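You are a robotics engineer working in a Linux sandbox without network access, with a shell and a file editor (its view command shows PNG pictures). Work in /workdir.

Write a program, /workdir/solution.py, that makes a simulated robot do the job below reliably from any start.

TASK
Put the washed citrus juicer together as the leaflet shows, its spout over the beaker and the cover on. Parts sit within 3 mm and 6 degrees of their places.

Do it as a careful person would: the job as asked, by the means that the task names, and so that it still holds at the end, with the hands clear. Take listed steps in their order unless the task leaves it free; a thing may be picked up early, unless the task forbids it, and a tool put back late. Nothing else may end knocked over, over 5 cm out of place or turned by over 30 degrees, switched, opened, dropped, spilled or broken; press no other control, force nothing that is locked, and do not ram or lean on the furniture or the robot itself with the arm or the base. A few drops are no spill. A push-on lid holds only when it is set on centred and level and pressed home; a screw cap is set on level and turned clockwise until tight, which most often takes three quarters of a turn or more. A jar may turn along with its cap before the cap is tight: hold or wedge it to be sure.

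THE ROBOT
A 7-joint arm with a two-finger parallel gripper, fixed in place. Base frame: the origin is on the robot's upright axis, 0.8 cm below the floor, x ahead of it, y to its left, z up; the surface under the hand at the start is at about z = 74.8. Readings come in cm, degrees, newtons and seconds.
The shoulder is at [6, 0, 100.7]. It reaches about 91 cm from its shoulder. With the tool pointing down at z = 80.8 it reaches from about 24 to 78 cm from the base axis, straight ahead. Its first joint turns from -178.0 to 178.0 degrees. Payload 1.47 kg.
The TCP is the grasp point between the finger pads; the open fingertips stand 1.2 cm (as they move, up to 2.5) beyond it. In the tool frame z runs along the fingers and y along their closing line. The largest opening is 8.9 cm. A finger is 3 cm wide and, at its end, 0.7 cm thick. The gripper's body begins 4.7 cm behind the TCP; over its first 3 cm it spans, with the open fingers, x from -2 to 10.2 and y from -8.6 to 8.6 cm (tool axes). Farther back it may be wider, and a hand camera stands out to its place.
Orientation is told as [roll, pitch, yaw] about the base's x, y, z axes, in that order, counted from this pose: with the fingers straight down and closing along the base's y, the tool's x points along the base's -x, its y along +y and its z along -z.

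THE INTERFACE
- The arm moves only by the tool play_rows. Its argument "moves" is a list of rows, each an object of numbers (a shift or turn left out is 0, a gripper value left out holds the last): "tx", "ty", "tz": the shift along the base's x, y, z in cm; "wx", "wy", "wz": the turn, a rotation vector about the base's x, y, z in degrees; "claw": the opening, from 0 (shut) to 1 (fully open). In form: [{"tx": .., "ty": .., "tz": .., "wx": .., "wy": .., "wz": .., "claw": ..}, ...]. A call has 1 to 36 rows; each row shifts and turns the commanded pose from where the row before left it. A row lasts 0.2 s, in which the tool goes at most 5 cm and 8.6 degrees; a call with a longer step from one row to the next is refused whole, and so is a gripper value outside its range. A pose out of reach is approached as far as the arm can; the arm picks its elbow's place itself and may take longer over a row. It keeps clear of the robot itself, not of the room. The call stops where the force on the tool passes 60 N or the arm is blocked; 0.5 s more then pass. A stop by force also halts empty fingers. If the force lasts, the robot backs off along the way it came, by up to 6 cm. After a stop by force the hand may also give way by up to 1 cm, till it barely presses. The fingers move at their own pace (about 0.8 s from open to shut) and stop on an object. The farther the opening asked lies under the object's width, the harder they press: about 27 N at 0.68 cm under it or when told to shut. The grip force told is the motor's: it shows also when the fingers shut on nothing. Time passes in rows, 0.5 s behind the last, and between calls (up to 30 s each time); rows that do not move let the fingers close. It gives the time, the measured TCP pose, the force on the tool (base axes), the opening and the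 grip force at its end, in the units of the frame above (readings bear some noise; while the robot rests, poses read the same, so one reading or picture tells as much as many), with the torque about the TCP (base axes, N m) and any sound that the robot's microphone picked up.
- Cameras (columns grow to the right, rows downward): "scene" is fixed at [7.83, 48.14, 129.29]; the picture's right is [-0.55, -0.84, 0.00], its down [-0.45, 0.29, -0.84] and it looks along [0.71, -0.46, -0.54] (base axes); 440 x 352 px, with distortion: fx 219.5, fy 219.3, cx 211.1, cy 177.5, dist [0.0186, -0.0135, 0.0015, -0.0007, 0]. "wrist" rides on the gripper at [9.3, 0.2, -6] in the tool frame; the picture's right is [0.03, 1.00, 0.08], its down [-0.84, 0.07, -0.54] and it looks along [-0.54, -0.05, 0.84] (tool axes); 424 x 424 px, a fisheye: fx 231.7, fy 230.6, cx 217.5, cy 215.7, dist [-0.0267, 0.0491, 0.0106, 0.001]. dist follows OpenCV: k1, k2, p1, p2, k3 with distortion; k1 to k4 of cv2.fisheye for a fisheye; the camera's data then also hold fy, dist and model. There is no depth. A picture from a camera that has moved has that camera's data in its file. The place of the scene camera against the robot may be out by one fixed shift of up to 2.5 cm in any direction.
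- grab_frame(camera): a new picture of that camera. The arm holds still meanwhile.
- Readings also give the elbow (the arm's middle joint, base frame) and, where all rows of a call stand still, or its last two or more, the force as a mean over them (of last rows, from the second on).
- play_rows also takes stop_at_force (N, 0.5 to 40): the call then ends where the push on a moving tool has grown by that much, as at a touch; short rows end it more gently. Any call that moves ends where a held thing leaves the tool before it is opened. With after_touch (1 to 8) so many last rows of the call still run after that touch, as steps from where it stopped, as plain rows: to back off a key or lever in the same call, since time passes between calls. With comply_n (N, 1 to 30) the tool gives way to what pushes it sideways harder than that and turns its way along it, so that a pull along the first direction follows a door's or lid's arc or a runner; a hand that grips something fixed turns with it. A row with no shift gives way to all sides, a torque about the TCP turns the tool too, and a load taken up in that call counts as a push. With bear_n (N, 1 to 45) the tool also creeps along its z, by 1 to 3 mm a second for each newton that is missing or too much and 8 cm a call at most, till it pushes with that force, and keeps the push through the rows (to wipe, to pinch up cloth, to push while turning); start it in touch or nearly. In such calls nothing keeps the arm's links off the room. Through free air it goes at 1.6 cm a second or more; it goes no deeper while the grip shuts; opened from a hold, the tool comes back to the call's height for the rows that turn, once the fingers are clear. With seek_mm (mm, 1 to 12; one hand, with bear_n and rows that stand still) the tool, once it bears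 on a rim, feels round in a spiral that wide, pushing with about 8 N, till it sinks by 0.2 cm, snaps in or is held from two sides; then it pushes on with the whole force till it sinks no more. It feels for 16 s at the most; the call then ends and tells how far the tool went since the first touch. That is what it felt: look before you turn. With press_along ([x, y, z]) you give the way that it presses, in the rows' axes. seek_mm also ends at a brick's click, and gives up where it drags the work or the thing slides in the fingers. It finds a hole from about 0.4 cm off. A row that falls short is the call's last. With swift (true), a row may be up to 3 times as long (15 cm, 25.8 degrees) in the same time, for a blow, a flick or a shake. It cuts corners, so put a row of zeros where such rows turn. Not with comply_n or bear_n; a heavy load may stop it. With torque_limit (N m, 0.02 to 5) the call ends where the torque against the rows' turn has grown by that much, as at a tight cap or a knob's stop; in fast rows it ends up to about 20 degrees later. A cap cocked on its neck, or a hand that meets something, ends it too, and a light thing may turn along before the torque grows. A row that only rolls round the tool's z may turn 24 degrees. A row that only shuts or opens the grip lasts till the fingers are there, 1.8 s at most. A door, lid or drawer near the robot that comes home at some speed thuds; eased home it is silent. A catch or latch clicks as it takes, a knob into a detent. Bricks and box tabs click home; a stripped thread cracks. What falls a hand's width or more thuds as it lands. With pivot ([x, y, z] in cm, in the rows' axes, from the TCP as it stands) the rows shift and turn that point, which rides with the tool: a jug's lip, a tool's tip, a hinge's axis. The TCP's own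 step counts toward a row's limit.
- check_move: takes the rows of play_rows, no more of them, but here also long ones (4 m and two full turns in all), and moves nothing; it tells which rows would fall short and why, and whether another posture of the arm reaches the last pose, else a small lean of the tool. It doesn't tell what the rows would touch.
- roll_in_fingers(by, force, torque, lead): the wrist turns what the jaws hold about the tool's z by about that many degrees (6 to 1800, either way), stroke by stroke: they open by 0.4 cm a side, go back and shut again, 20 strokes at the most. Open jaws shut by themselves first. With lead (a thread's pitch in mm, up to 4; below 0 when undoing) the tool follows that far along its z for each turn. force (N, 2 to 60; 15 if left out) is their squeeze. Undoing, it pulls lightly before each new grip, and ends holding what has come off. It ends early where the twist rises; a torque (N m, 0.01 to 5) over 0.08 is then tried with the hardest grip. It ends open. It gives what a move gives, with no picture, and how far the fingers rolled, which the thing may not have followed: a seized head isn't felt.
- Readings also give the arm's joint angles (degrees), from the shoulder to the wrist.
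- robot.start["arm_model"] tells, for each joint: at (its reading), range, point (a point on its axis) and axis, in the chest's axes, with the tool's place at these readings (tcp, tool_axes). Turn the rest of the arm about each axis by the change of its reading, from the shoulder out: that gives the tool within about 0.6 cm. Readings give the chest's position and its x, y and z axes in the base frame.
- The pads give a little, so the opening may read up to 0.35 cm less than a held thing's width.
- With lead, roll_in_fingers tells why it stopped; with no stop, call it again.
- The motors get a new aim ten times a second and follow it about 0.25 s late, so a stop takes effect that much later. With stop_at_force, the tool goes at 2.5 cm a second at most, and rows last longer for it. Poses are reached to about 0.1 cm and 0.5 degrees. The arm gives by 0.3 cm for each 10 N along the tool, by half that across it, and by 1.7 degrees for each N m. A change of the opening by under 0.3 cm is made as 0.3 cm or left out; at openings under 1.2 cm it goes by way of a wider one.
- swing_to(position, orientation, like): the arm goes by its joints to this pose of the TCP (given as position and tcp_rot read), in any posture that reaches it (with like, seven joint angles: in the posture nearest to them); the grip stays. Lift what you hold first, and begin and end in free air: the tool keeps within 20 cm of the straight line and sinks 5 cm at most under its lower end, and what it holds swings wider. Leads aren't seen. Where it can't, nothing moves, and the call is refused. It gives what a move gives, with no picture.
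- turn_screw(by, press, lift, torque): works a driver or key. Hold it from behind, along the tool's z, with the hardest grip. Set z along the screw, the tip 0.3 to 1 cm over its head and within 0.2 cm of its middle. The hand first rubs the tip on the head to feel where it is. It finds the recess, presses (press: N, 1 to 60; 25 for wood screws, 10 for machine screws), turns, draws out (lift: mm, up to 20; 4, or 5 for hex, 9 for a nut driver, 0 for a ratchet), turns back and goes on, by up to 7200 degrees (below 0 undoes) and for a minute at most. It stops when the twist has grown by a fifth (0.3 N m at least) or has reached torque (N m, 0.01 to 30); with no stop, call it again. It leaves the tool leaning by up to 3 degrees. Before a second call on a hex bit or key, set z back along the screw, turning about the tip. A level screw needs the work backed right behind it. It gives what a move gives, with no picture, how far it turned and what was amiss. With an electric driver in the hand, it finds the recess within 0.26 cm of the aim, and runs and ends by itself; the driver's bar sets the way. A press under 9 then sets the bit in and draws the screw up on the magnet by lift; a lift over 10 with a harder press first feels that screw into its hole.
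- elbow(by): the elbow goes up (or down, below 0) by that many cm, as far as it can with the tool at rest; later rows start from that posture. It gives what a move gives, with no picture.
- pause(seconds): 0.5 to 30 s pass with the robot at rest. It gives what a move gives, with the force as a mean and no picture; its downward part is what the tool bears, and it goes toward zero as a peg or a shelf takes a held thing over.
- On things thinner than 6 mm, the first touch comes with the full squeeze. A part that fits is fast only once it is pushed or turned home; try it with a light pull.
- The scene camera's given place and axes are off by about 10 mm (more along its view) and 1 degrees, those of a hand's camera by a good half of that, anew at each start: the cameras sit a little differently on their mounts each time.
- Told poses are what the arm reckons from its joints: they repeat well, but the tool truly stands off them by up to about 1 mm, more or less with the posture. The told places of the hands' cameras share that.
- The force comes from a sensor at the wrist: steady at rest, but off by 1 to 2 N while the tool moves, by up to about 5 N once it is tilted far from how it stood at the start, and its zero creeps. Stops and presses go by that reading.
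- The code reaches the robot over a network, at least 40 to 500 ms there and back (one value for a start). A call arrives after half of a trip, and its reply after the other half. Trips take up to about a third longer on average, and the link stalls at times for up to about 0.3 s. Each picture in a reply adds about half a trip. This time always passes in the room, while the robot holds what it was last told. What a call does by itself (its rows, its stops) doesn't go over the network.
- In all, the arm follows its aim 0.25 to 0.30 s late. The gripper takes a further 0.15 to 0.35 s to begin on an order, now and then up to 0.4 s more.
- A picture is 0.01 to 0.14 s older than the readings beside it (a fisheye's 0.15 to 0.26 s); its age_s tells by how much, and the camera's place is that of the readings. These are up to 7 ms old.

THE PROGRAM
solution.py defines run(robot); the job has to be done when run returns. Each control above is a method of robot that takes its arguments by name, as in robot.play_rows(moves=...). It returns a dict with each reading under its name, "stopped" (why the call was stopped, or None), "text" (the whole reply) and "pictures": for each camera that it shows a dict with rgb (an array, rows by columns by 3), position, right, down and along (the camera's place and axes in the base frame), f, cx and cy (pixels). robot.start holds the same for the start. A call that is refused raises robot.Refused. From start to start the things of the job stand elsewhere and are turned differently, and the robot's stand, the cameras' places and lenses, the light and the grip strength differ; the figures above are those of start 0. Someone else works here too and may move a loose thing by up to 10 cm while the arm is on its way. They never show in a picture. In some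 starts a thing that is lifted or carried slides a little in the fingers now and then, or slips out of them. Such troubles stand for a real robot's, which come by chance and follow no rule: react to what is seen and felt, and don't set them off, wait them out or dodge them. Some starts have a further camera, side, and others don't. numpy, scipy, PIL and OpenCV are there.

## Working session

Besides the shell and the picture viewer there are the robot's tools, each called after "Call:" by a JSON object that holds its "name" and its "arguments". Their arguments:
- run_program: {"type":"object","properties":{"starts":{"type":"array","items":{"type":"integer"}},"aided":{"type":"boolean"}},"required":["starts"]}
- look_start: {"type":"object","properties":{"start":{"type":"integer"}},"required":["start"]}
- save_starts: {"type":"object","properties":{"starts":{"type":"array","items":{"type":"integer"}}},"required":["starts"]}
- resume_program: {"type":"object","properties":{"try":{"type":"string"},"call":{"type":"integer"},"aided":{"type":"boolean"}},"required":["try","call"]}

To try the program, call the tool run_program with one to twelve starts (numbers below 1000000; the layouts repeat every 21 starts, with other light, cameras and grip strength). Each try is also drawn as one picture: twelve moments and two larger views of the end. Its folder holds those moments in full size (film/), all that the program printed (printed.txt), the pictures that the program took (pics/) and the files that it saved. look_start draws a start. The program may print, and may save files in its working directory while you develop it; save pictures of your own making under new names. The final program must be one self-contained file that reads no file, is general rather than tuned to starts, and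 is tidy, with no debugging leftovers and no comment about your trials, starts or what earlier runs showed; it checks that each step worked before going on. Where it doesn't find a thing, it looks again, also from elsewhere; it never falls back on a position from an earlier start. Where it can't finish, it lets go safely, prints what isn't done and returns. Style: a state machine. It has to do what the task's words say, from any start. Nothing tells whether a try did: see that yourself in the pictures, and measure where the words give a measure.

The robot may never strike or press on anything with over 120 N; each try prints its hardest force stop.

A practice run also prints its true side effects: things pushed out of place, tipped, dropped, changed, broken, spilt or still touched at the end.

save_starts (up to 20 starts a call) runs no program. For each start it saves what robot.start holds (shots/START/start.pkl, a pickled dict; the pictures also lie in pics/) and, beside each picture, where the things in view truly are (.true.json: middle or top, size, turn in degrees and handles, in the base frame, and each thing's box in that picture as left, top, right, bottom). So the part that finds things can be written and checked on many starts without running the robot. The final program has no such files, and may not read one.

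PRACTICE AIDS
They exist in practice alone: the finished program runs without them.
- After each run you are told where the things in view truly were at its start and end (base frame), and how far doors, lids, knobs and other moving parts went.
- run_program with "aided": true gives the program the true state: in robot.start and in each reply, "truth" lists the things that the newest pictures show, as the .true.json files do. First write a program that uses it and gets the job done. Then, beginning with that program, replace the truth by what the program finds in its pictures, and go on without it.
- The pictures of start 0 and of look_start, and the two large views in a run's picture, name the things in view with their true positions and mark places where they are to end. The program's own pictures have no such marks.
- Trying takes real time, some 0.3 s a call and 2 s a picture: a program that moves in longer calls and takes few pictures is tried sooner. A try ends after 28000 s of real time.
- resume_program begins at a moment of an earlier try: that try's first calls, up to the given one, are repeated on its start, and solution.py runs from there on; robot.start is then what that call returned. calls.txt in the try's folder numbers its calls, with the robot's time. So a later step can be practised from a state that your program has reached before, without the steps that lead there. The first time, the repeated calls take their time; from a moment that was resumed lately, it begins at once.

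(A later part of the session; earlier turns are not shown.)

```bash
cd /workdir && wc -l src/*.py tools/*.py && cat src/a_geometry.py src/b_shapes.py
```

```text
    96 src/a_geometry.py
   217 src/b_shapes.py
   310 src/c_vision.py
   127 src/d_arm.py
   165 src/e_bench.py
   293 src/f_job.py
    44 tools/base.py
    23 tools/crop.py
    49 tools/dev.py
    32 tools/e1.py
    20 tools/e2.py
    22 tools/e3.py
    15 tools/g1.py
    11 tools/g2.py
    10 tools/g3.py
   120 tools/geo.py
    25 tools/kin.py
    15 tools/leaf.py
    51 tools/lib.py
    11 tools/mont.py
    52 tools/mv.py
     9 tools/sh.py
    61 tools/shapefit.py
    13 tools/show.py
  1208 tools/sol.py
     8 tools/survey.py
    16 tools/t1.py
     7 tools/t2.py
    24 tools/t3.py
    17 tools/t4.py
    20 tools/t5.py
  3091 total
"""Puts the citrus juicer together in the order of its leaflet.

The hand camera is calibrated on the motor and the fingers, and every part is found by fitting
the outline of its shape to the pictures.  A state machine (class Job) then takes each part
through: look, grasp, carry, seat by touch, let go, check.

Lengths are in cm, angles in degrees, forces in N; poses are 4 x 4 matrices in the base frame.
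"""
from dataclasses import dataclass
from functools import cached_property, lru_cache
from itertools import product

import cv2
import numpy as np
from numpy.linalg import inv, norm
from scipy.ndimage import gaussian_filter1d, maximum_filter
from scipy.spatial import ConvexHull
from scipy.spatial.transform import Rotation

# ---------------------------------------------------------------------------------------------
# Geometry
# ---------------------------------------------------------------------------------------------

X, Y, Z = np.eye(3)


def shift(x=0.0, y=0.0, z=0.0):
    pose = np.eye(4)
    pose[:3, 3] = x, y, z
    return pose


def turn(rotation_vector):
    pose = np.eye(4)
    pose[:3, :3] = Rotation.from_rotvec(rotation_vector, degrees=True).as_matrix()
    return pose


def motion(six):
    """The pose made of a shift (first three numbers) and a rotation vector (last three)."""
    return shift(*six[:3]) @ turn(six[3:6])


def rotation_vector(pose):
    return Rotation.from_matrix(pose[:3, :3]).as_rotvec(degrees=True)


def origin(pose):
    return pose[:3, 3].copy()


def transform(pose, points):
    return np.asarray(points) @ pose[:3, :3].T + pose[:3, 3]


def about(point, change):
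    """A change of pose along the base's axes, made about a point."""
    return shift(*point) @ change @ shift(*-np.asarray(point))


def wrap(angle, period=360.0):
    return (angle + period / 2) % period - period / 2


def bearing(vector):
    return np.degrees(np.arctan2(vector[1], vector[0]))


def direction(angle):
    return np.array([np.cos(np.radians(angle)), np.sin(np.radians(angle)), 0.0])


def unit(vectors):
    return vectors / (norm(vectors, axis=-1, keepdims=True) + 1e-12)


def yaw(pose):
    """The heading of a pose's x axis, read from its y axis so that it holds at any pitch."""
    return wrap(bearing(pose[:3, 1]) - 90)


def lean(pose):
    return np.degrees(np.arccos(np.clip(pose[2, 2], -1, 1)))


def tool_axes(heading, tilt=0.0):
    """Fingers down, the camera's side toward `heading` and raised by `tilt`."""
    return turn(Z * (heading + 180)) @ turn(Y * (tilt + 180))


def span(reach, step):
    """Evenly spaced values from -reach to reach, with zero among them."""
    count = int(round(reach / step))
    return np.arange(-count, count + 1) * step


# ---------------------------------------------------------------------------------------------
# Shapes, at nominal size: origin in the middle of the foot, z up, tongue and spout toward -y
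# ---------------------------------------------------------------------------------------------

DARK, LIGHT, EITHER = "dark", "light", "darker or lighter"
ORANGE, HOLE = "orange", "a hole in orange"
GLINT, BUSY = "a thin bright line", "full of edges"


def lathe(*profile, sides=48):
    """The corners of a body turned from (radius, height) pairs; one of them lies toward y."""
    angle = np.pi / 2 + np.arange(sides) * 2 * np.pi / sides
    return np.vstack([np.c_[r * np.cos(angle), r * np.sin(angle), np.full(sides, z)]
                      for r, z in profile])


def box(xs, ys, zs):
    return np.array(list(product(xs, ys, zs)), float)


class Solid:
    """A convex piece of a thing, or a flat mark on its upper side.

    The tone tells how it stands out from what lies around it; with none it only hides things.
    """

    def __init__(self, corners, tone=None):
        self.corners, self.tone = corners, tone
        self.flat = np.ptp(corners[:, 2]) < 1e-6

    @cached_property
    def faces(self):
        return np.unique(ConvexHull(self.corners).equations.round(4), axis=0)

    def distance(self, points):
        return (points @ self.faces[:, :3].T + self.faces[:, 3]).max(axis=1)

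    def entry(self, eye, points, margin=0.0):
        """Where the rays from the eye (0) through the points (1) enter; infinite if they miss."""
        rate = (points - eye) @ self.faces[:, :3].T + 1e-9
        at = (margin - self.faces[:, :3] @ eye - self.faces[:, 3]) / rate
        enter = np.where(rate < 0, at, 0).max(axis=1)
        return np.where(enter < np.where(rate > 0, at, np.inf).min(axis=1), enter, np.inf)

    def silhouette(self, eye, spacing=0.013):
        """Points on the outline, `spacing` radians apart, and the outward normals there."""
        rays = self.corners - eye
        ahead = unit(rays.mean(axis=0))
        if (unit(rays) @ ahead).min() < 0.2 or (self.flat and ahead[2] > -0.2):
            return np.empty((0, 3)), np.empty((0, 3))
        right = unit(np.cross(ahead, [0.3, 0.5, 0.81]))
        flat = np.c_[rays @ right, rays @ np.cross(ahead, right)] / (rays @ ahead)[:, None]
        start = ConvexHull(flat).vertices
        end = np.roll(start, -1)
        length = norm(flat[end] - flat[start], axis=1)
        run = np.r_[0, np.cumsum(length)]
        at = np.arange(spacing / 2, run[-1], spacing)
        side = np.searchsorted(run, at) - 1
        along = (self.corners[end] - self.corners[start])[side]
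        points = self.corners[start[side]] + along * ((at - run[side]) / length[side])[:, None]
        return points, unit(np.cross(along, points - eye))


@dataclass
class Shape:
    solids: list
    period: float = 0.0     # the turn after which it looks the same; 0 for a round thing
    rings: tuple = ()       # for the wide search: a tone, then (height, inner, outer radius)s
    proof: float = 0.6      # the support from which it counts as found

    @cached_property
    def corners(self):
        return np.vstack([solid.corners for solid in self.solids])

    @cached_property
    def height(self):
        return self.corners[:, 2].max()

    @cached_property
    def radius(self):
        return norm(self.corners[:, :2], axis=1).max()

    @cached_property
    def girth(self):
        """Half its width, without tongue or spout."""
        return self.corners[:, 0].max()


SHAFT_FLATS = 0.95          # the width of the shaft's hexagonal tip

SHAPES = {
    "motor": Shape([Solid(lathe((6.66, 0), (6.81, 0.98)), DARK),
                    Solid(lathe((6.65, 0.98), (5.9, 8.8))),
                    Solid(lathe((6.23, 8.8), (6.23, 9.83)), DARK),
                    Solid(lathe((5.3, 9.83), (5.3, 10.35))),
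                    Solid(lathe((0.45, 10.35), (0.45, 11.2), sides=6)),
                    Solid(box((-4.25, 4.25), (-15.35, -7.0), (0, 1.2)), DARK),
                    Solid(box((-4.25, 4.25), (-7.0, -5), (0, 0.65)), DARK)],
                   360, (DARK, (8.8, 5.0, 7.2), (9.8, 5.0, 7.2))),
    "drip pan": Shape([Solid(box((-3.77, 3.77), (-3.77, 3.77), (0, 1.52)), DARK)],
                      90, (DARK, (0, 3.3, 5.8), (1.5, 3.3, 5.8)), 0.72),
    "drip grid": Shape([Solid(box((-3.49, 3.49), (-3.3, 3.3), (0, 0.88)))]
                       + [Solid(box((3.22 * s, 3.49 * s), (-1.1, 1.1), (0.88, 2.63)))
                          for s in (-1, 1)]
                       + [Solid(box((-3.16, 3.16), (y - 0.16, y + 0.16), (0.91,)), DARK)
                          for y in np.linspace(-2.43, 2.43, 6)]
                       + [Solid(box((-3.49, 3.49), (-3.27, 3.27), (0.91,)), EITHER)],
                       180, (BUSY, (0.9, 1.8, 5.8)), 0.72),
    "juice beaker": Shape([Solid(lathe((2.27, 0), (2.58, 5.78)), EITHER),
                           Solid(lathe((2.57, 5.8)), GLINT)],
                          0, (GLINT, (5.8, 2.55, 3.5)), 0.42),
    "drive shaft": Shape([Solid(lathe((0.81, 0), (0.81, 4.7), (0.55, 4.95), sides=24), DARK),
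                          Solid(lathe((0.5, 4.95), (0.5, 6.55), (0.35, 6.75), sides=12), DARK)],
                         0, (DARK, (0.3, 0.3, 1.5), (1.7, 0.3, 1.5), (3.1, 0.3, 1.5),
                             (4.5, 0.3, 1.5), (6.5, 0, 1.2))),
    "juice bowl": Shape([Solid(lathe((6.11, 0.88), (6.11, 4.95)), LIGHT),
                         Solid(lathe((4.85, 0), (4.85, 0.88), sides=24)),
                         Solid(np.vstack([box((-0.75, 0.75), (-6,), (1.0, 1.9)),
                                          box((-0.75, 0.75), (-10.0,), (0.1, 0.98))]), LIGHT),
                         Solid(lathe((0.91, 2.48), sides=24), DARK)],
                        360, (LIGHT, (0.9, 5.6, 6.8), (4.9, 5.6, 6.8))),
    "pulp strainer": Shape([Solid(lathe((5.65, 0), (5.74, 1.78)), ORANGE),
                            Solid(lathe((1.32, 0.21), sides=24), HOLE)],
                           0, (ORANGE, (0, 5.0, 6.5), (1.8, 5.0, 6.5))),
    "small reamer": Shape([Solid(lathe((1.72, 0), (1.8, 1.05), (1.4, 2.0), (0.77, 2.86),
                                       (0.05, 3.37), sides=32), LIGHT)],
                          0, (LIGHT, (0, 1.2, 2.4), (1.0, 1.2, 2.4), (2.9, 0, 1.4))),
    "large reamer": Shape([Solid(lathe((2.72, 0), (2.72, 1.0), (2.37, 2.2), (1.71, 3.4),
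                                       (0.85, 4.35), (0.05, 4.88), sides=32), ORANGE)],
                          0, (ORANGE, (0, 2.1, 3.4), (1.0, 2.1, 3.4), (3.4, 1.0, 2.4))),
    "dust cover": Shape([Solid(lathe((1.14, 6.45), (1.14, 7.9), sides=24), DARK),
                         Solid(lathe((6.1, 0.88), (6.1, 3.1), (3.2, 6.44)), EITHER),
                         Solid(lathe((6.35, 0), (6.62, 0.88)), EITHER)],
                        0, (DARK, (6.5, 0.6, 1.8), (7.9, 0.6, 1.8)), 0.46),
}

FULL_OPENING = 8.9


def fingertip(opening):
    """How far the fingertips stand beyond the TCP; they swing on links of 5.5 cm."""
    return np.sqrt(5.5 ** 2 - (opening / 2 - 0.9) ** 2) - 3.0


@lru_cache(maxsize=None)
def hand_shape(opening):
    """The fingers, their links and the gripper's body, in the tool frame."""
    inner, tip = opening / 2, fingertip(opening)
    solids = [Solid(box((-2.1, 2.1), (-5.6, 5.6), (-14, -4.2)))]
    for s in (-1, 1):
        pad, back = s * inner, s * (inner + 0.77)
        solids += [Solid(np.vstack([box((-1.42, 1.42), (pad,), (tip - 3.7, tip - 0.11)),
                                    box((-1.47, 1.47), (pad + s * 0.22, back),
                                        (tip - 3.7, tip - 0.08))]), DARK),
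                   Solid(box((-1.6, 1.6), (pad + s * 0.4, pad + s * 0.95), (tip - 5, tip - 1.5))),
                   Solid(np.vstack([box((-1.6, 1.6), (pad, pad + s * 1.7), (tip - 3.8,)),
                                    box((-1.6, 1.6), (pad - s * 0.5, pad + s * 4.5), (tip - 6.2,)),
                                    box((-1.6, 1.6), (s * 1.5, pad + s * 4.5), (-7,))]))]
    return Shape(solids)


@lru_cache(maxsize=None)
def hand_points(opening):
    """Points on the lower and outer side of the hand, with its camera and wrist."""
    inner, tip = opening / 2, fingertip(opening)
    edge = [(0, 0), (0.75, 0), (0.95, 1.6), (1.0, 2.8), (1.7, 3.9), (2.3, 4.4), (3, 5),
            (3.6, 5.6), (4.2, 6.2), (4.2, 7.5)]
    fingers = [(x, s * (inner + out), tip - up)
               for x in span(1.6, 0.8) for s in (-1, 1) for out, up in edge]
    return np.vstack([fingers, box(span(2, 1), span(5, 1), (-4.7,)),
                      box((-3, 3), span(5, 1), (-8,)), box((-3.8, 3.8), span(4, 1), (-11,)),
                      box(9.5 + span(2, 1), span(3, 1), (-4.7,)), box((12.5,), span(3, 1), (-8,)),
                      lathe((4.5, -15), (5, -20), (6, -26), sides=12)])


@dataclass(eq=False)
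class Thing:
    shape: Shape
    pose: np.ndarray
    scale: float = 1.0

    @property
    def frame(self):
        """From the shape's nominal measures to the base frame."""
        return self.pose @ np.diag([self.scale] * 3 + [1.0])

    @property
    def corners(self):
        return transform(self.frame, self.shape.corners)

    @property
    def foot(self):
        return self.corners[:, 2].min()

    @property
    def top(self):
        return self.corners[:, 2].max()

    @property
    def middle(self):
        return transform(self.frame, Z * self.shape.height / 2)

    @property
    def size(self):
        """The radius of a ball about the middle that holds the thing."""
        return self.scale * np.hypot(self.shape.radius, self.shape.height / 2)

    def at(self, pose):
        return Thing(self.shape, pose, self.scale)

    def distance(self, points):
        """How far the nearest of the points is from the thing, up to 3 cm."""
        near = transform(inv(self.frame), points[norm(points - self.middle, axis=1) < self.size + 3])
        return min(solid.distance(near).min(initial=3.0)
                   for solid in self.shape.solids if not solid.flat)
```

```bash
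cd /workdir && cat src/c_vision.py
```

```text
# ---------------------------------------------------------------------------------------------
# Vision
# ---------------------------------------------------------------------------------------------

def sample(image, pixels, outside=0.0):
    """The image's values at a two-dimensional array of pixel positions."""
    return cv2.remap(image, pixels.astype(np.float32), None, cv2.INTER_LINEAR,
                     borderMode=cv2.BORDER_CONSTANT, borderValue=outside)


class View:
    """A picture with its camera; `hand` is the gripper that the camera rides on, if any."""

    def __init__(self, picture, hand=None, mount=np.zeros(6)):
        self.rgb, self.hand = np.asarray(picture["rgb"], np.float32), hand
        self.focus = np.array([picture["f"], picture.get("fy", picture["f"])])
        self.centre = np.array([picture["cx"], picture["cy"]])
        self.fisheye = picture.get("model") == "fisheye"
        self.distortion = np.r_[picture.get("dist", ()), np.zeros(5)][:5]
        left, _, right = np.linalg.svd(np.c_[picture["right"], picture["down"], picture["along"]])
        self.told = shift(*picture["position"])
        self.told[:3, :3] = left @ right
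        self.set_mount(mount)

    def set_mount(self, mount):
        """Corrects the told place of a hand camera by a motion in the tool frame."""
        self.pose = self.told
        if self.hand:
            self.pose = self.hand.pose @ motion(mount) @ inv(self.hand.pose) @ self.told
        self.eye = origin(self.pose)

    def project(self, points):
        x, y, z = np.moveaxis((points - self.eye) @ self.pose[:3, :3], -1, 0)
        k, radius = self.distortion, np.hypot(x, y) + 1e-9
        if self.fisheye:
            angle = np.arctan2(radius, z)
            spread = angle * np.polyval([k[3], k[2], k[1], k[0], 1], np.minimum(angle, 1.4) ** 2)
        else:
            slope = radius / np.maximum(z, 0.1 * radius)
            spread = slope * np.polyval([k[4], k[1], k[0], 1], np.minimum(slope, 1.4) ** 2)
        return np.stack([x, y], -1) * (spread / radius)[..., None] * self.focus + self.centre

    @cached_property
    def usable(self):
        """1 where the picture shows the room or the hand, 0 at its border and black corners."""
        rows, columns = np.indices(self.rgb.shape[:2])
        off_axis = norm((np.stack([columns, rows], -1) - self.centre) / self.focus, axis=-1)
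        return np.pad((off_axis < (1.06 if self.fisheye else 2))[4:-4, 4:-4], 4).astype(np.float32)

    @cached_property
    def beside_hand(self):
        """As `usable`, and 0 on the hand too."""
        mask = self.usable.copy()
        for solid in self.hand.shape.solids if self.hand else ():
            rim = solid.silhouette(transform(inv(self.hand.pose), self.eye))[0]
            if len(rim):
                cv2.fillPoly(mask, [self.project(transform(self.hand.pose, rim)).astype(np.int32)], 0)
        return cv2.erode(mask, np.ones((7, 7)))

    @cached_property
    def light(self):
        return self.rgb.mean(axis=2) + 20

    @cached_property
    def orange(self):
        return self.rgb[..., 0] - self.rgb[..., 2]

    def channel(self, tone):
        """An image in which things of that tone are higher than what surrounds them."""
        image = self.orange if tone in (ORANGE, HOLE) else self.light
        return -image if tone in (DARK, HOLE) else image

    def relative(self, tone, blur):
        """As `channel`, but blurred and free of the exposure."""
        if tone == BUSY:
            edges = np.hypot(*np.gradient(self.relative(LIGHT, 0.7)))
            return 0.4 * cv2.GaussianBlur(np.log(edges + 0.02), (0, 0), 3)
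        if tone == GLINT:
            lines = cv2.morphologyEx(self.relative(LIGHT, 0.7), cv2.MORPH_TOPHAT, np.ones((5, 5)))
            return 0.4 * cv2.GaussianBlur(np.log(lines + 0.03), (0, 0), blur)
        light = cv2.GaussianBlur(self.light, (0, 0), blur)
        if tone in (ORANGE, HOLE):
            return 0.5 * cv2.GaussianBlur(self.channel(tone), (0, 0), blur) / light
        return -np.log(light) if tone == DARK else np.log(light)


@dataclass
class Outline:
    """The visible outline of a thing in one view; points and normals in the shape's frame."""
    points: np.ndarray
    normals: np.ndarray
    tones: np.ndarray
    share: float            # how much of the whole outline this is


def outline(thing, view, others=(), aloft=False):
    """Leaves out what is hidden, and edges in front of the same tone.

    A light thing is sure to be lighter than its surroundings only on the tray, not `aloft`.
    """
    frame = thing.frame
    eye = transform(inv(frame), view.eye)
    pieces = [(solid, *solid.silhouette(eye)) for solid in thing.shape.solids if solid.tone]
    points, normals = (np.vstack([piece[i] for piece in pieces]) for i in (1, 2))
    counts = [len(piece[1]) for piece in pieces]
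    owner = np.repeat([id(piece[0]) for piece in pieces], counts)
    tones = np.repeat([piece[0].tone for piece in pieces], counts)
    mark = np.repeat([piece[0].flat for piece in pieces], counts)
    beside = points + normals * 0.011 * norm(points - eye, axis=1, keepdims=True)
    keep = np.ones(len(points), bool)
    for solid in thing.shape.solids:
        if not solid.flat:
            hidden = (solid.entry(eye, points, -0.03) < 0.99) & ~(mark & (solid.distance(points) < 0))
            merged = (tones == solid.tone) & np.isfinite(solid.entry(eye, beside))
            keep &= ~(hidden | merged) | (owner == id(solid))
    whole = max(keep.sum(), 1)
    if keep.any():
        keep &= sample(view.usable, view.project(transform(frame, points))[None])[0] > 0.99
    sight = unit(thing.middle - view.eye)
    in_line = [other for other in others
               if norm(np.cross(other.middle - view.eye, sight)) < other.size + 2 * thing.size]
    for other in in_line + ([view.hand] if view.hand and thing.shape is not view.hand.shape else []):
        into = inv(other.frame) @ frame
        for solid in other.shape.solids:
            if not solid.flat:
                entry = solid.entry(transform(into, eye), transform(into, points[keep]), 0.12)
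                keep[keep] = (entry > 1) & (np.isinf(entry) | (tones[keep] != solid.tone))
    if aloft:
        tones = np.where(tones == LIGHT, EITHER, tones)
    return Outline(points[keep], normals[keep], tones[keep], keep.sum() / whole)


class Edges:
    """The edges of a view that lie within `window` pixels of an outline."""

    def __init__(self, thing, view, line, window):
        self.view, self.points = view, line.points
        pixels = view.project(transform(thing.frame, line.points))
        self.normals = unit(view.project(transform(thing.frame, line.points + 0.02 * line.normals))
                            - pixels)
        steps = span(window + 1, 0.25)
        across = pixels[:, None] + self.normals[:, None] * steps[:, None]
        along = (self.normals[:, ::-1] * [1, -1])[:, None]
        slope = np.zeros(across.shape[:2])
        for tone in set(line.tones):
            rows, image = line.tones == tone, view.channel(tone)
            profile = np.mean([sample(image, (across + k * along)[rows]) for k in span(1.5, 0.75)], 0)
            fall = -4 * gaussian_filter1d(profile, 2.4, axis=1, order=1, mode="nearest")
            if tone == GLINT:
                fall = np.minimum(np.roll(fall, -4, axis=1), -np.roll(fall, 4, axis=1))
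            slope[rows] = abs(fall) if tone == EITHER else fall
        best = (slope * np.exp(-0.5 * (steps / window) ** 2))[:, 3:-3].argmax(axis=1) + 3
        before, peak, after = (slope[np.arange(len(best)), best + k] for k in (-1, 0, 1))
        bend = np.minimum(before - 2 * peak + after, -1e-6)
        self.offsets = steps[best] + np.clip((before - after) / (8 * bend), -1, 1)
        self.pixels = pixels + self.normals * self.offsets[:, None]
        contrast = peak / sample(view.light, self.pixels[None], 255)[0]
        self.strength = np.clip((contrast - 0.012) / 0.035, 0, 1)

    def misfit(self, frame):
        return ((self.view.project(transform(frame, self.points)) - self.pixels) * self.normals).sum(1)


def find_edges(thing, views, window, others=(), aloft=False):
    lines = [(view, outline(thing, view, others, aloft)) for view in views]
    return [Edges(thing, view, line, window) for view, line in lines if len(line.points) > 5]


def support(thing, views, others=(), aloft=False):
    """How well the pictures bear out that the thing is there, from 0 to 1."""
    found = find_edges(thing, views, 3, others, aloft)
    agreeing = sum((edges.strength * np.exp(-(edges.offsets / 1.5) ** 4)).sum() for edges in found)
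    return agreeing / (sum(len(edges.points) for edges in found) + 10)


def refine(values, spread, measure, windows):
    """Robust Gauss-Newton steps on values expected within `spread` of zero; 0 holds one fixed.

    measure(values, window) gives the edges' strengths and a function for their misfit.
    """
    free = np.flatnonzero(spread)
    prior = np.diag(1 / np.asarray(spread, float)[free] ** 2)
    for window in windows:
        strength, misfit = measure(values, window)
        if len(strength) < 10:
            break
        error = misfit(values)
        slopes = np.array([misfit(values + 1e-3 * np.eye(len(values))[i]) - error for i in free]) / 1e-3
        weighted = slopes * strength / (1 + (error / (0.3 * window)) ** 2)
        values[free] -= np.linalg.solve(weighted @ slopes.T + prior,
                                        weighted @ error + prior @ values[free])
    return values


def fit(thing, views, spread, others=(), aloft=False, axes=None, windows=(5, 3, 2, 2)):
    """Moves the thing onto its edges, by about `spread` (shifts, turns) along and about `axes`."""
    axes = shift(*origin(thing.pose)) if axes is None else axes

    def moved(values):
        return thing.at(axes @ motion(values) @ inv(axes) @ thing.pose)

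    def measure(values, window):
        found = find_edges(moved(values), views, window, others, aloft)
        return (np.concatenate([[]] + [edges.strength for edges in found]),
                lambda trial: np.concatenate([edges.misfit(moved(trial).frame) for edges in found]))

    return moved(refine(np.zeros(6), spread, measure, windows))


def calibrate(motor, views, mount, windows):
    """Fits the motor's pose and size and the camera's mount, with the fingers as a gauge."""
    def changed(values):
        for view in views:
            view.set_mount(values[:6])
        return Thing(motor.shape, motor.pose @ motion(values[6:12]), motor.scale + values[12])

    def measure(values, window):
        found = find_edges(changed(values), views, window)
        fingers = [edges for view in views for edges in find_edges(view.hand, [view], window)]

        def misfit(trial):
            frame = changed(trial).frame
            return np.concatenate([edges.misfit(frame) for edges in found]
                                  + [edges.misfit(edges.view.hand.pose) for edges in fingers])
        return np.concatenate([[]] + [edges.strength for edges in found + fingers]), misfit

    spread = [0.6] * 6 + [2, 2, 2, 0, 0, 10, 0.05]
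    values = refine(np.r_[mount, np.zeros(7)], spread, measure, windows)
    return changed(values), values[:6]


def scan(thing, views, poses, shifts, step, others=(), aloft=False):
    """The best match among the given poses, each tried with all the shifts (`step` apart)."""
    images, best, best_score = {}, thing, -np.inf
    for pose in poses:
        trial, total, count = thing.at(pose), np.zeros(len(shifts)), 10
        for view in views:
            line = outline(trial, view, others, aloft)
            thin = slice(None, None, 1 + len(line.points) // 120)
            points, tones = transform(trial.frame, line.points[thin]), line.tones[thin]
            gap = max(1.0, 0.6 * step * view.focus[0] / norm(thing.middle - view.eye))
            out = gap * unit(view.project(points + 0.02 * line.normals[thin] @ pose[:3, :3].T)
                             - view.project(points))
            for tone in set(tones):
                if (view, tone) not in images:
                    images[view, tone] = view.relative(tone, 0.6 * gap)
                rows, image = tones == tone, images[view, tone]
                pixels = view.project(points[rows] + shifts[:, None])
                drop = np.nan_to_num(sample(image, pixels - out[rows] * (tone != GLINT), np.nan)
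                                     - sample(image, pixels + out[rows], np.nan))
                total += np.tanh((abs(drop) - 0.04 if tone == EITHER else drop) / 0.25).sum(axis=1)
            count += len(points)
        if total.max() / count > best_score:
            best, best_score = thing.at(shift(*shifts[total.argmax()]) @ pose), total.max() / count
    return best


def ring_peaks(rings, scale, views, floor, middle, reach, cell, count, allowed):
    """The likeliest places, within `reach` of `middle`, of a thing that shows these rings."""
    tone, *slices = rings
    slices = np.array(slices) * scale
    border = int(slices[:, 2].max() / cell) + 2
    steps = span(reach + border * cell, cell)
    plane = np.stack(np.meshgrid(middle[0] + steps, middle[1] + steps, [floor], indexing="ij"), -1)[:, :, 0]

    def shifted(array, offset=(0, 0)):
        i, j = border + np.round(np.asarray(offset[:2]) / cell).astype(int)
        return array[i:i + len(steps) - 2 * border, j:j + len(steps) - 2 * border]

    places = shifted(plane)
    total, weight = np.zeros(places.shape[:2]), np.full(places.shape[:2], 8.0)
    for view in views:
        image = np.where(view.beside_hand > 0, view.relative(tone, 0.8), np.float32("nan"))
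        maps = [sample(image, view.project(plane + Z * z), np.nan) for z in slices[:, 0]]
        height = view.eye[2] - floor
        for way in map(direction, np.arange(0, 360, 22.5)):
            ahead = ((places - view.eye) @ way).astype(np.float32)
            shadows = [(ahead + np.float32((inner + outer) / 2)) * np.float32(height / (height - z))
                       for z, inner, outer in slices]
            longest = np.max(shadows, axis=0)
            for (_, inner, outer), level, shadow in zip(slices, maps, shadows):
                drop = shifted(level, way * inner) - shifted(level, way * outer)
                on_outline = (shadow > longest - 0.4) & np.isfinite(drop)
                total += np.where(on_outline, np.tanh(drop / 0.35), 0)
                weight += on_outline
    score = np.where(allowed(places), total / weight, 0)
    peaks = (score == maximum_filter(score, int(3 / cell))) & (score > 0.08)
    return places[peaks][np.argsort(-score[peaks])[:count]]


def home_in(thing, views, reach, step, others=(), turns=None, rise=0.1):
    """Scans about a thing's rough place, at all `turns` about its upright, and fits it."""
    period = thing.shape.period
    if turns is None:
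        turns = np.arange(0, period or 1, 7.5)
    poses = [about(origin(thing.pose), turn(Z * angle)) @ thing.pose for angle in turns]
    thing = scan(thing, views, poses, box(span(reach, step), span(reach, step), [0]), step, others)
    return fit(thing, views, [1, 1, rise, 0, 0, 10 if len(turns) > 1 else 0], others)



def rough_mount(views):
    """The shift of the camera on its mount that brings the fingers to where they are seen."""
    found = []
    for view in views:
        shifts = box(*[span(1.8, 0.2)] * 3) @ view.hand.pose[:3, :3].T
        seen = scan(view.hand, [view], [view.hand.pose], shifts, 0.2)
        found.append(origin(inv(seen.pose) @ view.hand.pose))
    return np.r_[np.median(found, axis=0), 0, 0, 0]
```

```bash
cd /workdir && cat src/d_arm.py src/e_bench.py
```

```text
# ---------------------------------------------------------------------------------------------
# The arm
# ---------------------------------------------------------------------------------------------

class Trouble(Exception):
    """A step did not go as planned."""


def told_pose(reply):
    pose = shift(*reply["position"])
    pose[:3, :3] = Rotation.from_euler("xyz", reply["tcp_rot"], degrees=True).as_matrix()
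    return pose @ turn(Y * 180)


class Kinematics:
    """Which poses the arm reaches, and in which posture."""

    def __init__(self, start):
        model = start["arm_model"]
        chest = shift(*start["chest position"])
        chest[:3, :3] = np.transpose(start["chest axes"])
        self.rest, self.limits, self.tool = np.array(model["at"]), np.array(model["range"]), told_pose(start)
        self.points = transform(chest, model["point"])
        self.axes = unit(np.array(model["axis"]) @ chest[:3, :3].T)
        self.shoulder = self.points[0]

    def outward(self, point):
        return (point - self.shoulder) * [1, 1, 0]

    def forward(self, joints):
        """The tool's pose, and a point on each joint's axis with that axis."""
        turns = Rotation.from_rotvec(self.axes * (joints - self.rest)[:, None], degrees=True)
        link, points, axes = np.eye(4), [], []
        for point, axis, matrix in zip(self.points, self.axes, turns.as_matrix()):
            points.append(transform(link, point))
            axes.append(link[:3, :3] @ axis)
            link[:3, :3] = link[:3, :3] @ matrix
            link[:3, 3] = points[-1] - link[:3, :3] @ point
        return link @ self.tool, np.array(points), np.array(axes)

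    def solve(self, pose, joints, fixed):
        """The joints for a pose, starting from the given ones and keeping one fixed; or None."""
        joints, free = np.array(joints, float), np.arange(7) != fixed
        for _ in range(25):
            tool, points, axes = self.forward(joints)
            twist = np.radians(rotation_vector(pose @ inv(tool)))
            error = np.r_[origin(pose) - origin(tool), 30 * twist]
            if norm(error) < 0.05:
                return wrap(joints)
            slopes = np.c_[np.cross(axes, origin(tool) - points), 30 * axes][free]
            step = np.degrees(np.linalg.solve(slopes @ slopes.T + 0.5 * np.eye(6), slopes @ error))
            joints[free] += step * min(1, 25 / abs(step).max())
        return None

    def elbow_up(self, pose, bend=35):
        """The joints for a pose with the elbow up and bent by at least `bend`; or None."""
        azimuth = bearing(self.outward(origin(pose)))
        joints = self.solve(pose, [azimuth, 25, 0, 95, 0, 70, azimuth - bearing(pose[:3, 0])], 2)
        return None if joints is None or joints[3] < bend else joints

    def posture(self, pose, bend=35):
        """As `elbow_up`, but with the elbow aside where the wrist would pass its limit."""
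        joints = self.elbow_up(pose, bend)
        if joints is None or abs(joints[6]) < self.limits[6, 1] - 1:
            return joints
        joints[6] = np.sign(joints[6]) * (self.limits[6, 1] - 4)
        asides = [self.solve(pose, joints + [-swivel, 0, swivel, 0, 0, 0, 0], 6) for swivel in (60, -60)]
        return min((aside for aside in asides if aside is not None
                    and np.all((aside > self.limits[:, 0]) & (aside < self.limits[:, 1]))),
                   key=lambda aside: norm(aside - joints), default=None)

    def drawn_in(self, pose):
        """The pose, moved toward the shoulder as far as is needed to reach it."""
        inward = -unit(self.outward(origin(pose)))
        for distance in np.arange(0, 45):
            if self.elbow_up(shift(*inward * distance) @ pose) is not None:
                return shift(*inward * distance) @ pose
        raise Trouble("a pose is out of reach")


class Arm:
    """Moves the tool and keeps the newest readings."""

    def __init__(self, robot):
        self.robot, self.kinematics = robot, Kinematics(robot.start)
        self.note(robot.start)

    def note(self, reply):
        """Keeps a reply's readings; tells whether its call ran to the end."""
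        self.pose, self.opening = told_pose(reply), reply["grip_width"]
        self.joints, self.squeeze = np.array(reply["joint angles"]), reply["gripper_force"]
        return not reply.get("stopped") and "out of reach" not in reply.get("text", "")

    @property
    def hand(self):
        return Thing(hand_shape(round(self.opening, 2)), self.pose)

    def move(self, *poses, stride=3.0, **options):
        """Goes through the poses in straight lines; tells whether it came to the end."""
        rows = []
        for start, end in zip((self.pose,) + poses, poses):
            change = np.r_[origin(end) - origin(start), rotation_vector(end @ inv(start))]
            count = 1 + int(max(norm(change[:3]) / stride, norm(change[3:]) / 6))
            rows += [dict(zip(("tx", "ty", "tz", "wx", "wy", "wz"), (change / count).tolist()))] * count
        rows.append({"tz": 0.0})
        return all(self.note(self.robot.play_rows(moves=rows[i:i + 36], **options))
                   for i in range(0, len(rows), 36))

    def feel(self, *poses, stride=0.5, force=4.0):
        """As `move`, but slowly, and stopping at a touch."""
        return self.move(*poses, stride=stride, stop_at_force=force)

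    def swing(self, pose, joints):
        """Goes by the joints; tells whether it arrived."""
        angles = Rotation.from_matrix((pose @ turn(Y * 180))[:3, :3]).as_euler("xyz", degrees=True)
        return self.note(self.robot.swing_to(position=origin(pose).tolist(),
                                             orientation=angles.tolist(), like=joints.tolist()))

    def open_to(self, opening):
        claw = float(np.clip(opening / FULL_OPENING, 0, 1))
        self.note(self.robot.play_rows(moves=[{"claw": claw}]))

    def picture(self):
        self.note(self.robot.pause(seconds=0.5))
        return self.robot.grab_frame(camera="wrist")["pictures"]["wrist"]


# ---------------------------------------------------------------------------------------------
# The bench: what stands where, and how the hand gets about over it
# ---------------------------------------------------------------------------------------------

TRAY_FLOOR = 0.4            # above the table
HEADROOM = 3.0              # between the highest thing and whatever travels over it


class Bench:
    def __init__(self, arm, start):
        self.arm, self.kinematics = arm, arm.kinematics
        self.things = {}
        self.seated = []
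        self.load = None                    # what the fingers hold, in the tool frame
        self.mount = np.zeros(6)
        self.camera = transform(inv(arm.pose), start["pictures"]["wrist"]["position"])
        self.fixed_cameras = [np.array(picture["position"])
                              for name, picture in start["pictures"].items() if name != "wrist"]

    @property
    def motor(self):
        return self.things["motor"]

    @property
    def table(self):
        return self.motor.pose[2, 3]

    @property
    def held(self):
        return self.load.at(self.arm.pose @ self.load.pose)

    def others(self, *names):
        return [thing for name, thing in self.things.items() if name not in names]

    def place_motor(self, motor):
        """Notes the motor's new place; the parts on it go along."""
        for name in self.seated:
            thing = self.things[name]
            self.things[name] = thing.at(motor.pose @ inv(self.motor.pose) @ thing.pose)
        self.things["motor"] = motor

    # Getting about

    def underside(self, pose):
        """The height of the lowest point of the hand and its load."""
        points = hand_points(2.0)
        if self.load:
            points = np.vstack([points, self.load.corners])
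        return transform(pose, points)[:, 2].min()

    def ascent(self, pose, headroom=HEADROOM):
        """The way up from a pose until all is cleared; it bends inward where the reach ends."""
        top = max((thing.top for thing in self.things.values()), default=0)
        rise = max(0, top + headroom - self.underside(pose))
        return [self.kinematics.drawn_in(shift(z=height) @ pose)
                for height in np.linspace(0, rise, 2 + int(rise / 2.5))[1:]]

    def rise(self, headroom=HEADROOM):
        way = self.ascent(self.arm.pose, headroom)
        if way[-1][2, 3] > self.arm.pose[2, 3] + 0.3 and not self.arm.move(*way):
            raise Trouble("the hand was stopped on its way up")

    def travel(self, pose):
        """Goes up, and across to where the way down to the pose begins."""
        for headroom in (HEADROOM, HEADROOM + 6):
            self.rise(headroom)
            goal = self.ascent(pose, headroom)[-1]
            joints = self.kinematics.posture(goal)
            if joints is None:
                raise Trouble("no posture of the arm suits")
            heights = [self.underside(self.kinematics.forward(between)[0])
                       for between in np.linspace(self.arm.joints, joints, 12)]
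            if min(heights) > min(heights[0], heights[-1]) - HEADROOM / 2:
                break
        if not self.arm.swing(goal, joints):
            raise Trouble("the hand was stopped on its way across")

    def descend(self, pose):
        if not self.arm.feel(*self.ascent(pose)[-2::-1], pose):
            raise Trouble("the hand was stopped on its way down")

    def awkwardness(self, pose, opening, thing, name):
        """How tight it is to take or set down the thing with the tool at this pose."""
        others = self.others(name)
        tops = [other.top for other in others
                if norm((other.middle - thing.middle)[:2]) < other.size + thing.size + 3]
        above = shift(z=max(tops + [thing.foot + 1.5]) + 1.5 - thing.foot) @ pose
        postures = [self.kinematics.posture(end, bend=42) for end in (pose, above)]
        if any(joints is None for joints in postures):
            return np.inf
        points = transform(pose, hand_points(opening))
        room = min(other.distance(points) for other in others)
        if room < 0:
            return np.inf
        corners = np.vstack([other.corners for other in self.things.values()] + [self.explored])
        sides = ConvexHull(corners[:, :2]).equations
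        overhang = (points[:, :2] @ sides[:, :2].T + sides[:, 2]).max()
        wrist = transform(above, Z * np.arange(-30, 0, 5)[:, None])
        to_camera = min((norm(wrist - eye, axis=1).min() for eye in self.fixed_cameras), default=99)
        joints = abs(np.array(postures))
        return np.maximum([4 * (1.5 - room), 0.3 * overhang, 0.5 * (16 - to_camera),
                           0.05 * (55 - joints[:, 3].min()), 0.2 * (25 - joints[:, 5].min()),
                           0.002 * joints[:, 6].max(), 0.06 * (joints[:, 6].max() - 135)], 0).sum()

    # Looking

    def look(self):
        picture = self.arm.picture()
        return View(picture, self.arm.hand, self.mount)

    def look_at(self, point, side, tilt, distance):
        """A view of the point, with the camera turned by `side` from the far side of the hand."""
        heading = bearing(self.kinematics.outward(point)) + side
        sight = self.camera + distance * unit(np.array([-0.45, 0, 0.9]))
        self.travel(shift(*point) @ tool_axes(heading, tilt) @ shift(*-sight))
        return self.look()

    def look_over(self, point, variation=0):
        """Three views of the place about a point, with the hand kept on the motor's side."""
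        outward = self.kinematics.outward
        side = 1 if np.cross(outward(point), outward(self.motor.middle))[2] > 0 else -1
        return [self.look_at(point, side * (angle + variation), tilt, distance)
                for angle, tilt, distance in ((130, 0, 35), (70, 5, 33), (0, 32, 33))]

    def confirm(self, name, views, spread=0.5):
        """Fits a thing that should stand where it was; tells whether it does."""
        thing, others = self.things[name], self.others(name) + ([self.held] if self.load else [])
        aloft = name in self.seated
        seen = fit(thing, views, [spread, spread, 0, 0, 0, 3 if thing.shape.period else 0], others, aloft)
        score = support(seen, views, others, aloft)
        trace("confirm", name, round(score, 2), origin(seen.pose) - origin(thing.pose), thing=(name, seen))  # DEV
        if score < 0.7 * thing.shape.proof:
            return False
        self.things[name] = seen
        return True

    def search(self, name, views, middle, reach):
        """The best match for an upright loose part about `middle`, if it is good enough."""
        shape, scale, others = SHAPES[name], self.motor.scale, self.others(name)

        def vacant(places):
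            return np.all([norm((places - origin(other.pose))[..., :2], axis=-1)
                           > other.shape.girth + shape.girth - 1 for other in others], axis=0)

        peaks = ring_peaks(shape.rings, scale, views, self.table + TRAY_FLOOR, middle, reach, 0.3, 4, vacant)
        doubt = 3.6 if shape.rings[0] == BUSY else 1.2
        found = [home_in(Thing(shape, shift(*peak), scale), views, doubt, 0.2, others) for peak in peaks]
        scores = [support(thing, views, others) for thing in found]
        if found: trace("search", name, np.round(scores, 2), thing=(name, found[np.argmax(scores)]))  # DEV
        return found[np.argmax(scores)] if max(scores, default=0) > shape.proof else None

    def search_motor(self, view, floor, scale):
        """The motor and its support, by the best match in one view."""
        def in_reach(places):
            distance = norm(self.kinematics.outward(places), axis=-1)
            return (distance > 25) & (distance < 82)

        shape, ahead = SHAPES["motor"], self.kinematics.shoulder + 25 * X
        found = [home_in(Thing(shape, shift(*peak), scale), [view], 1.5, 0.5,
                         turns=np.arange(0, 360, 15), rise=2)
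                 for peak in ring_peaks(shape.rings, scale, [view], floor, ahead, 75, 0.7, 4, in_reach)]
        return max(((support(thing, [view]), thing) for thing in found),
                   key=lambda match: match[0], default=(0, None))
```

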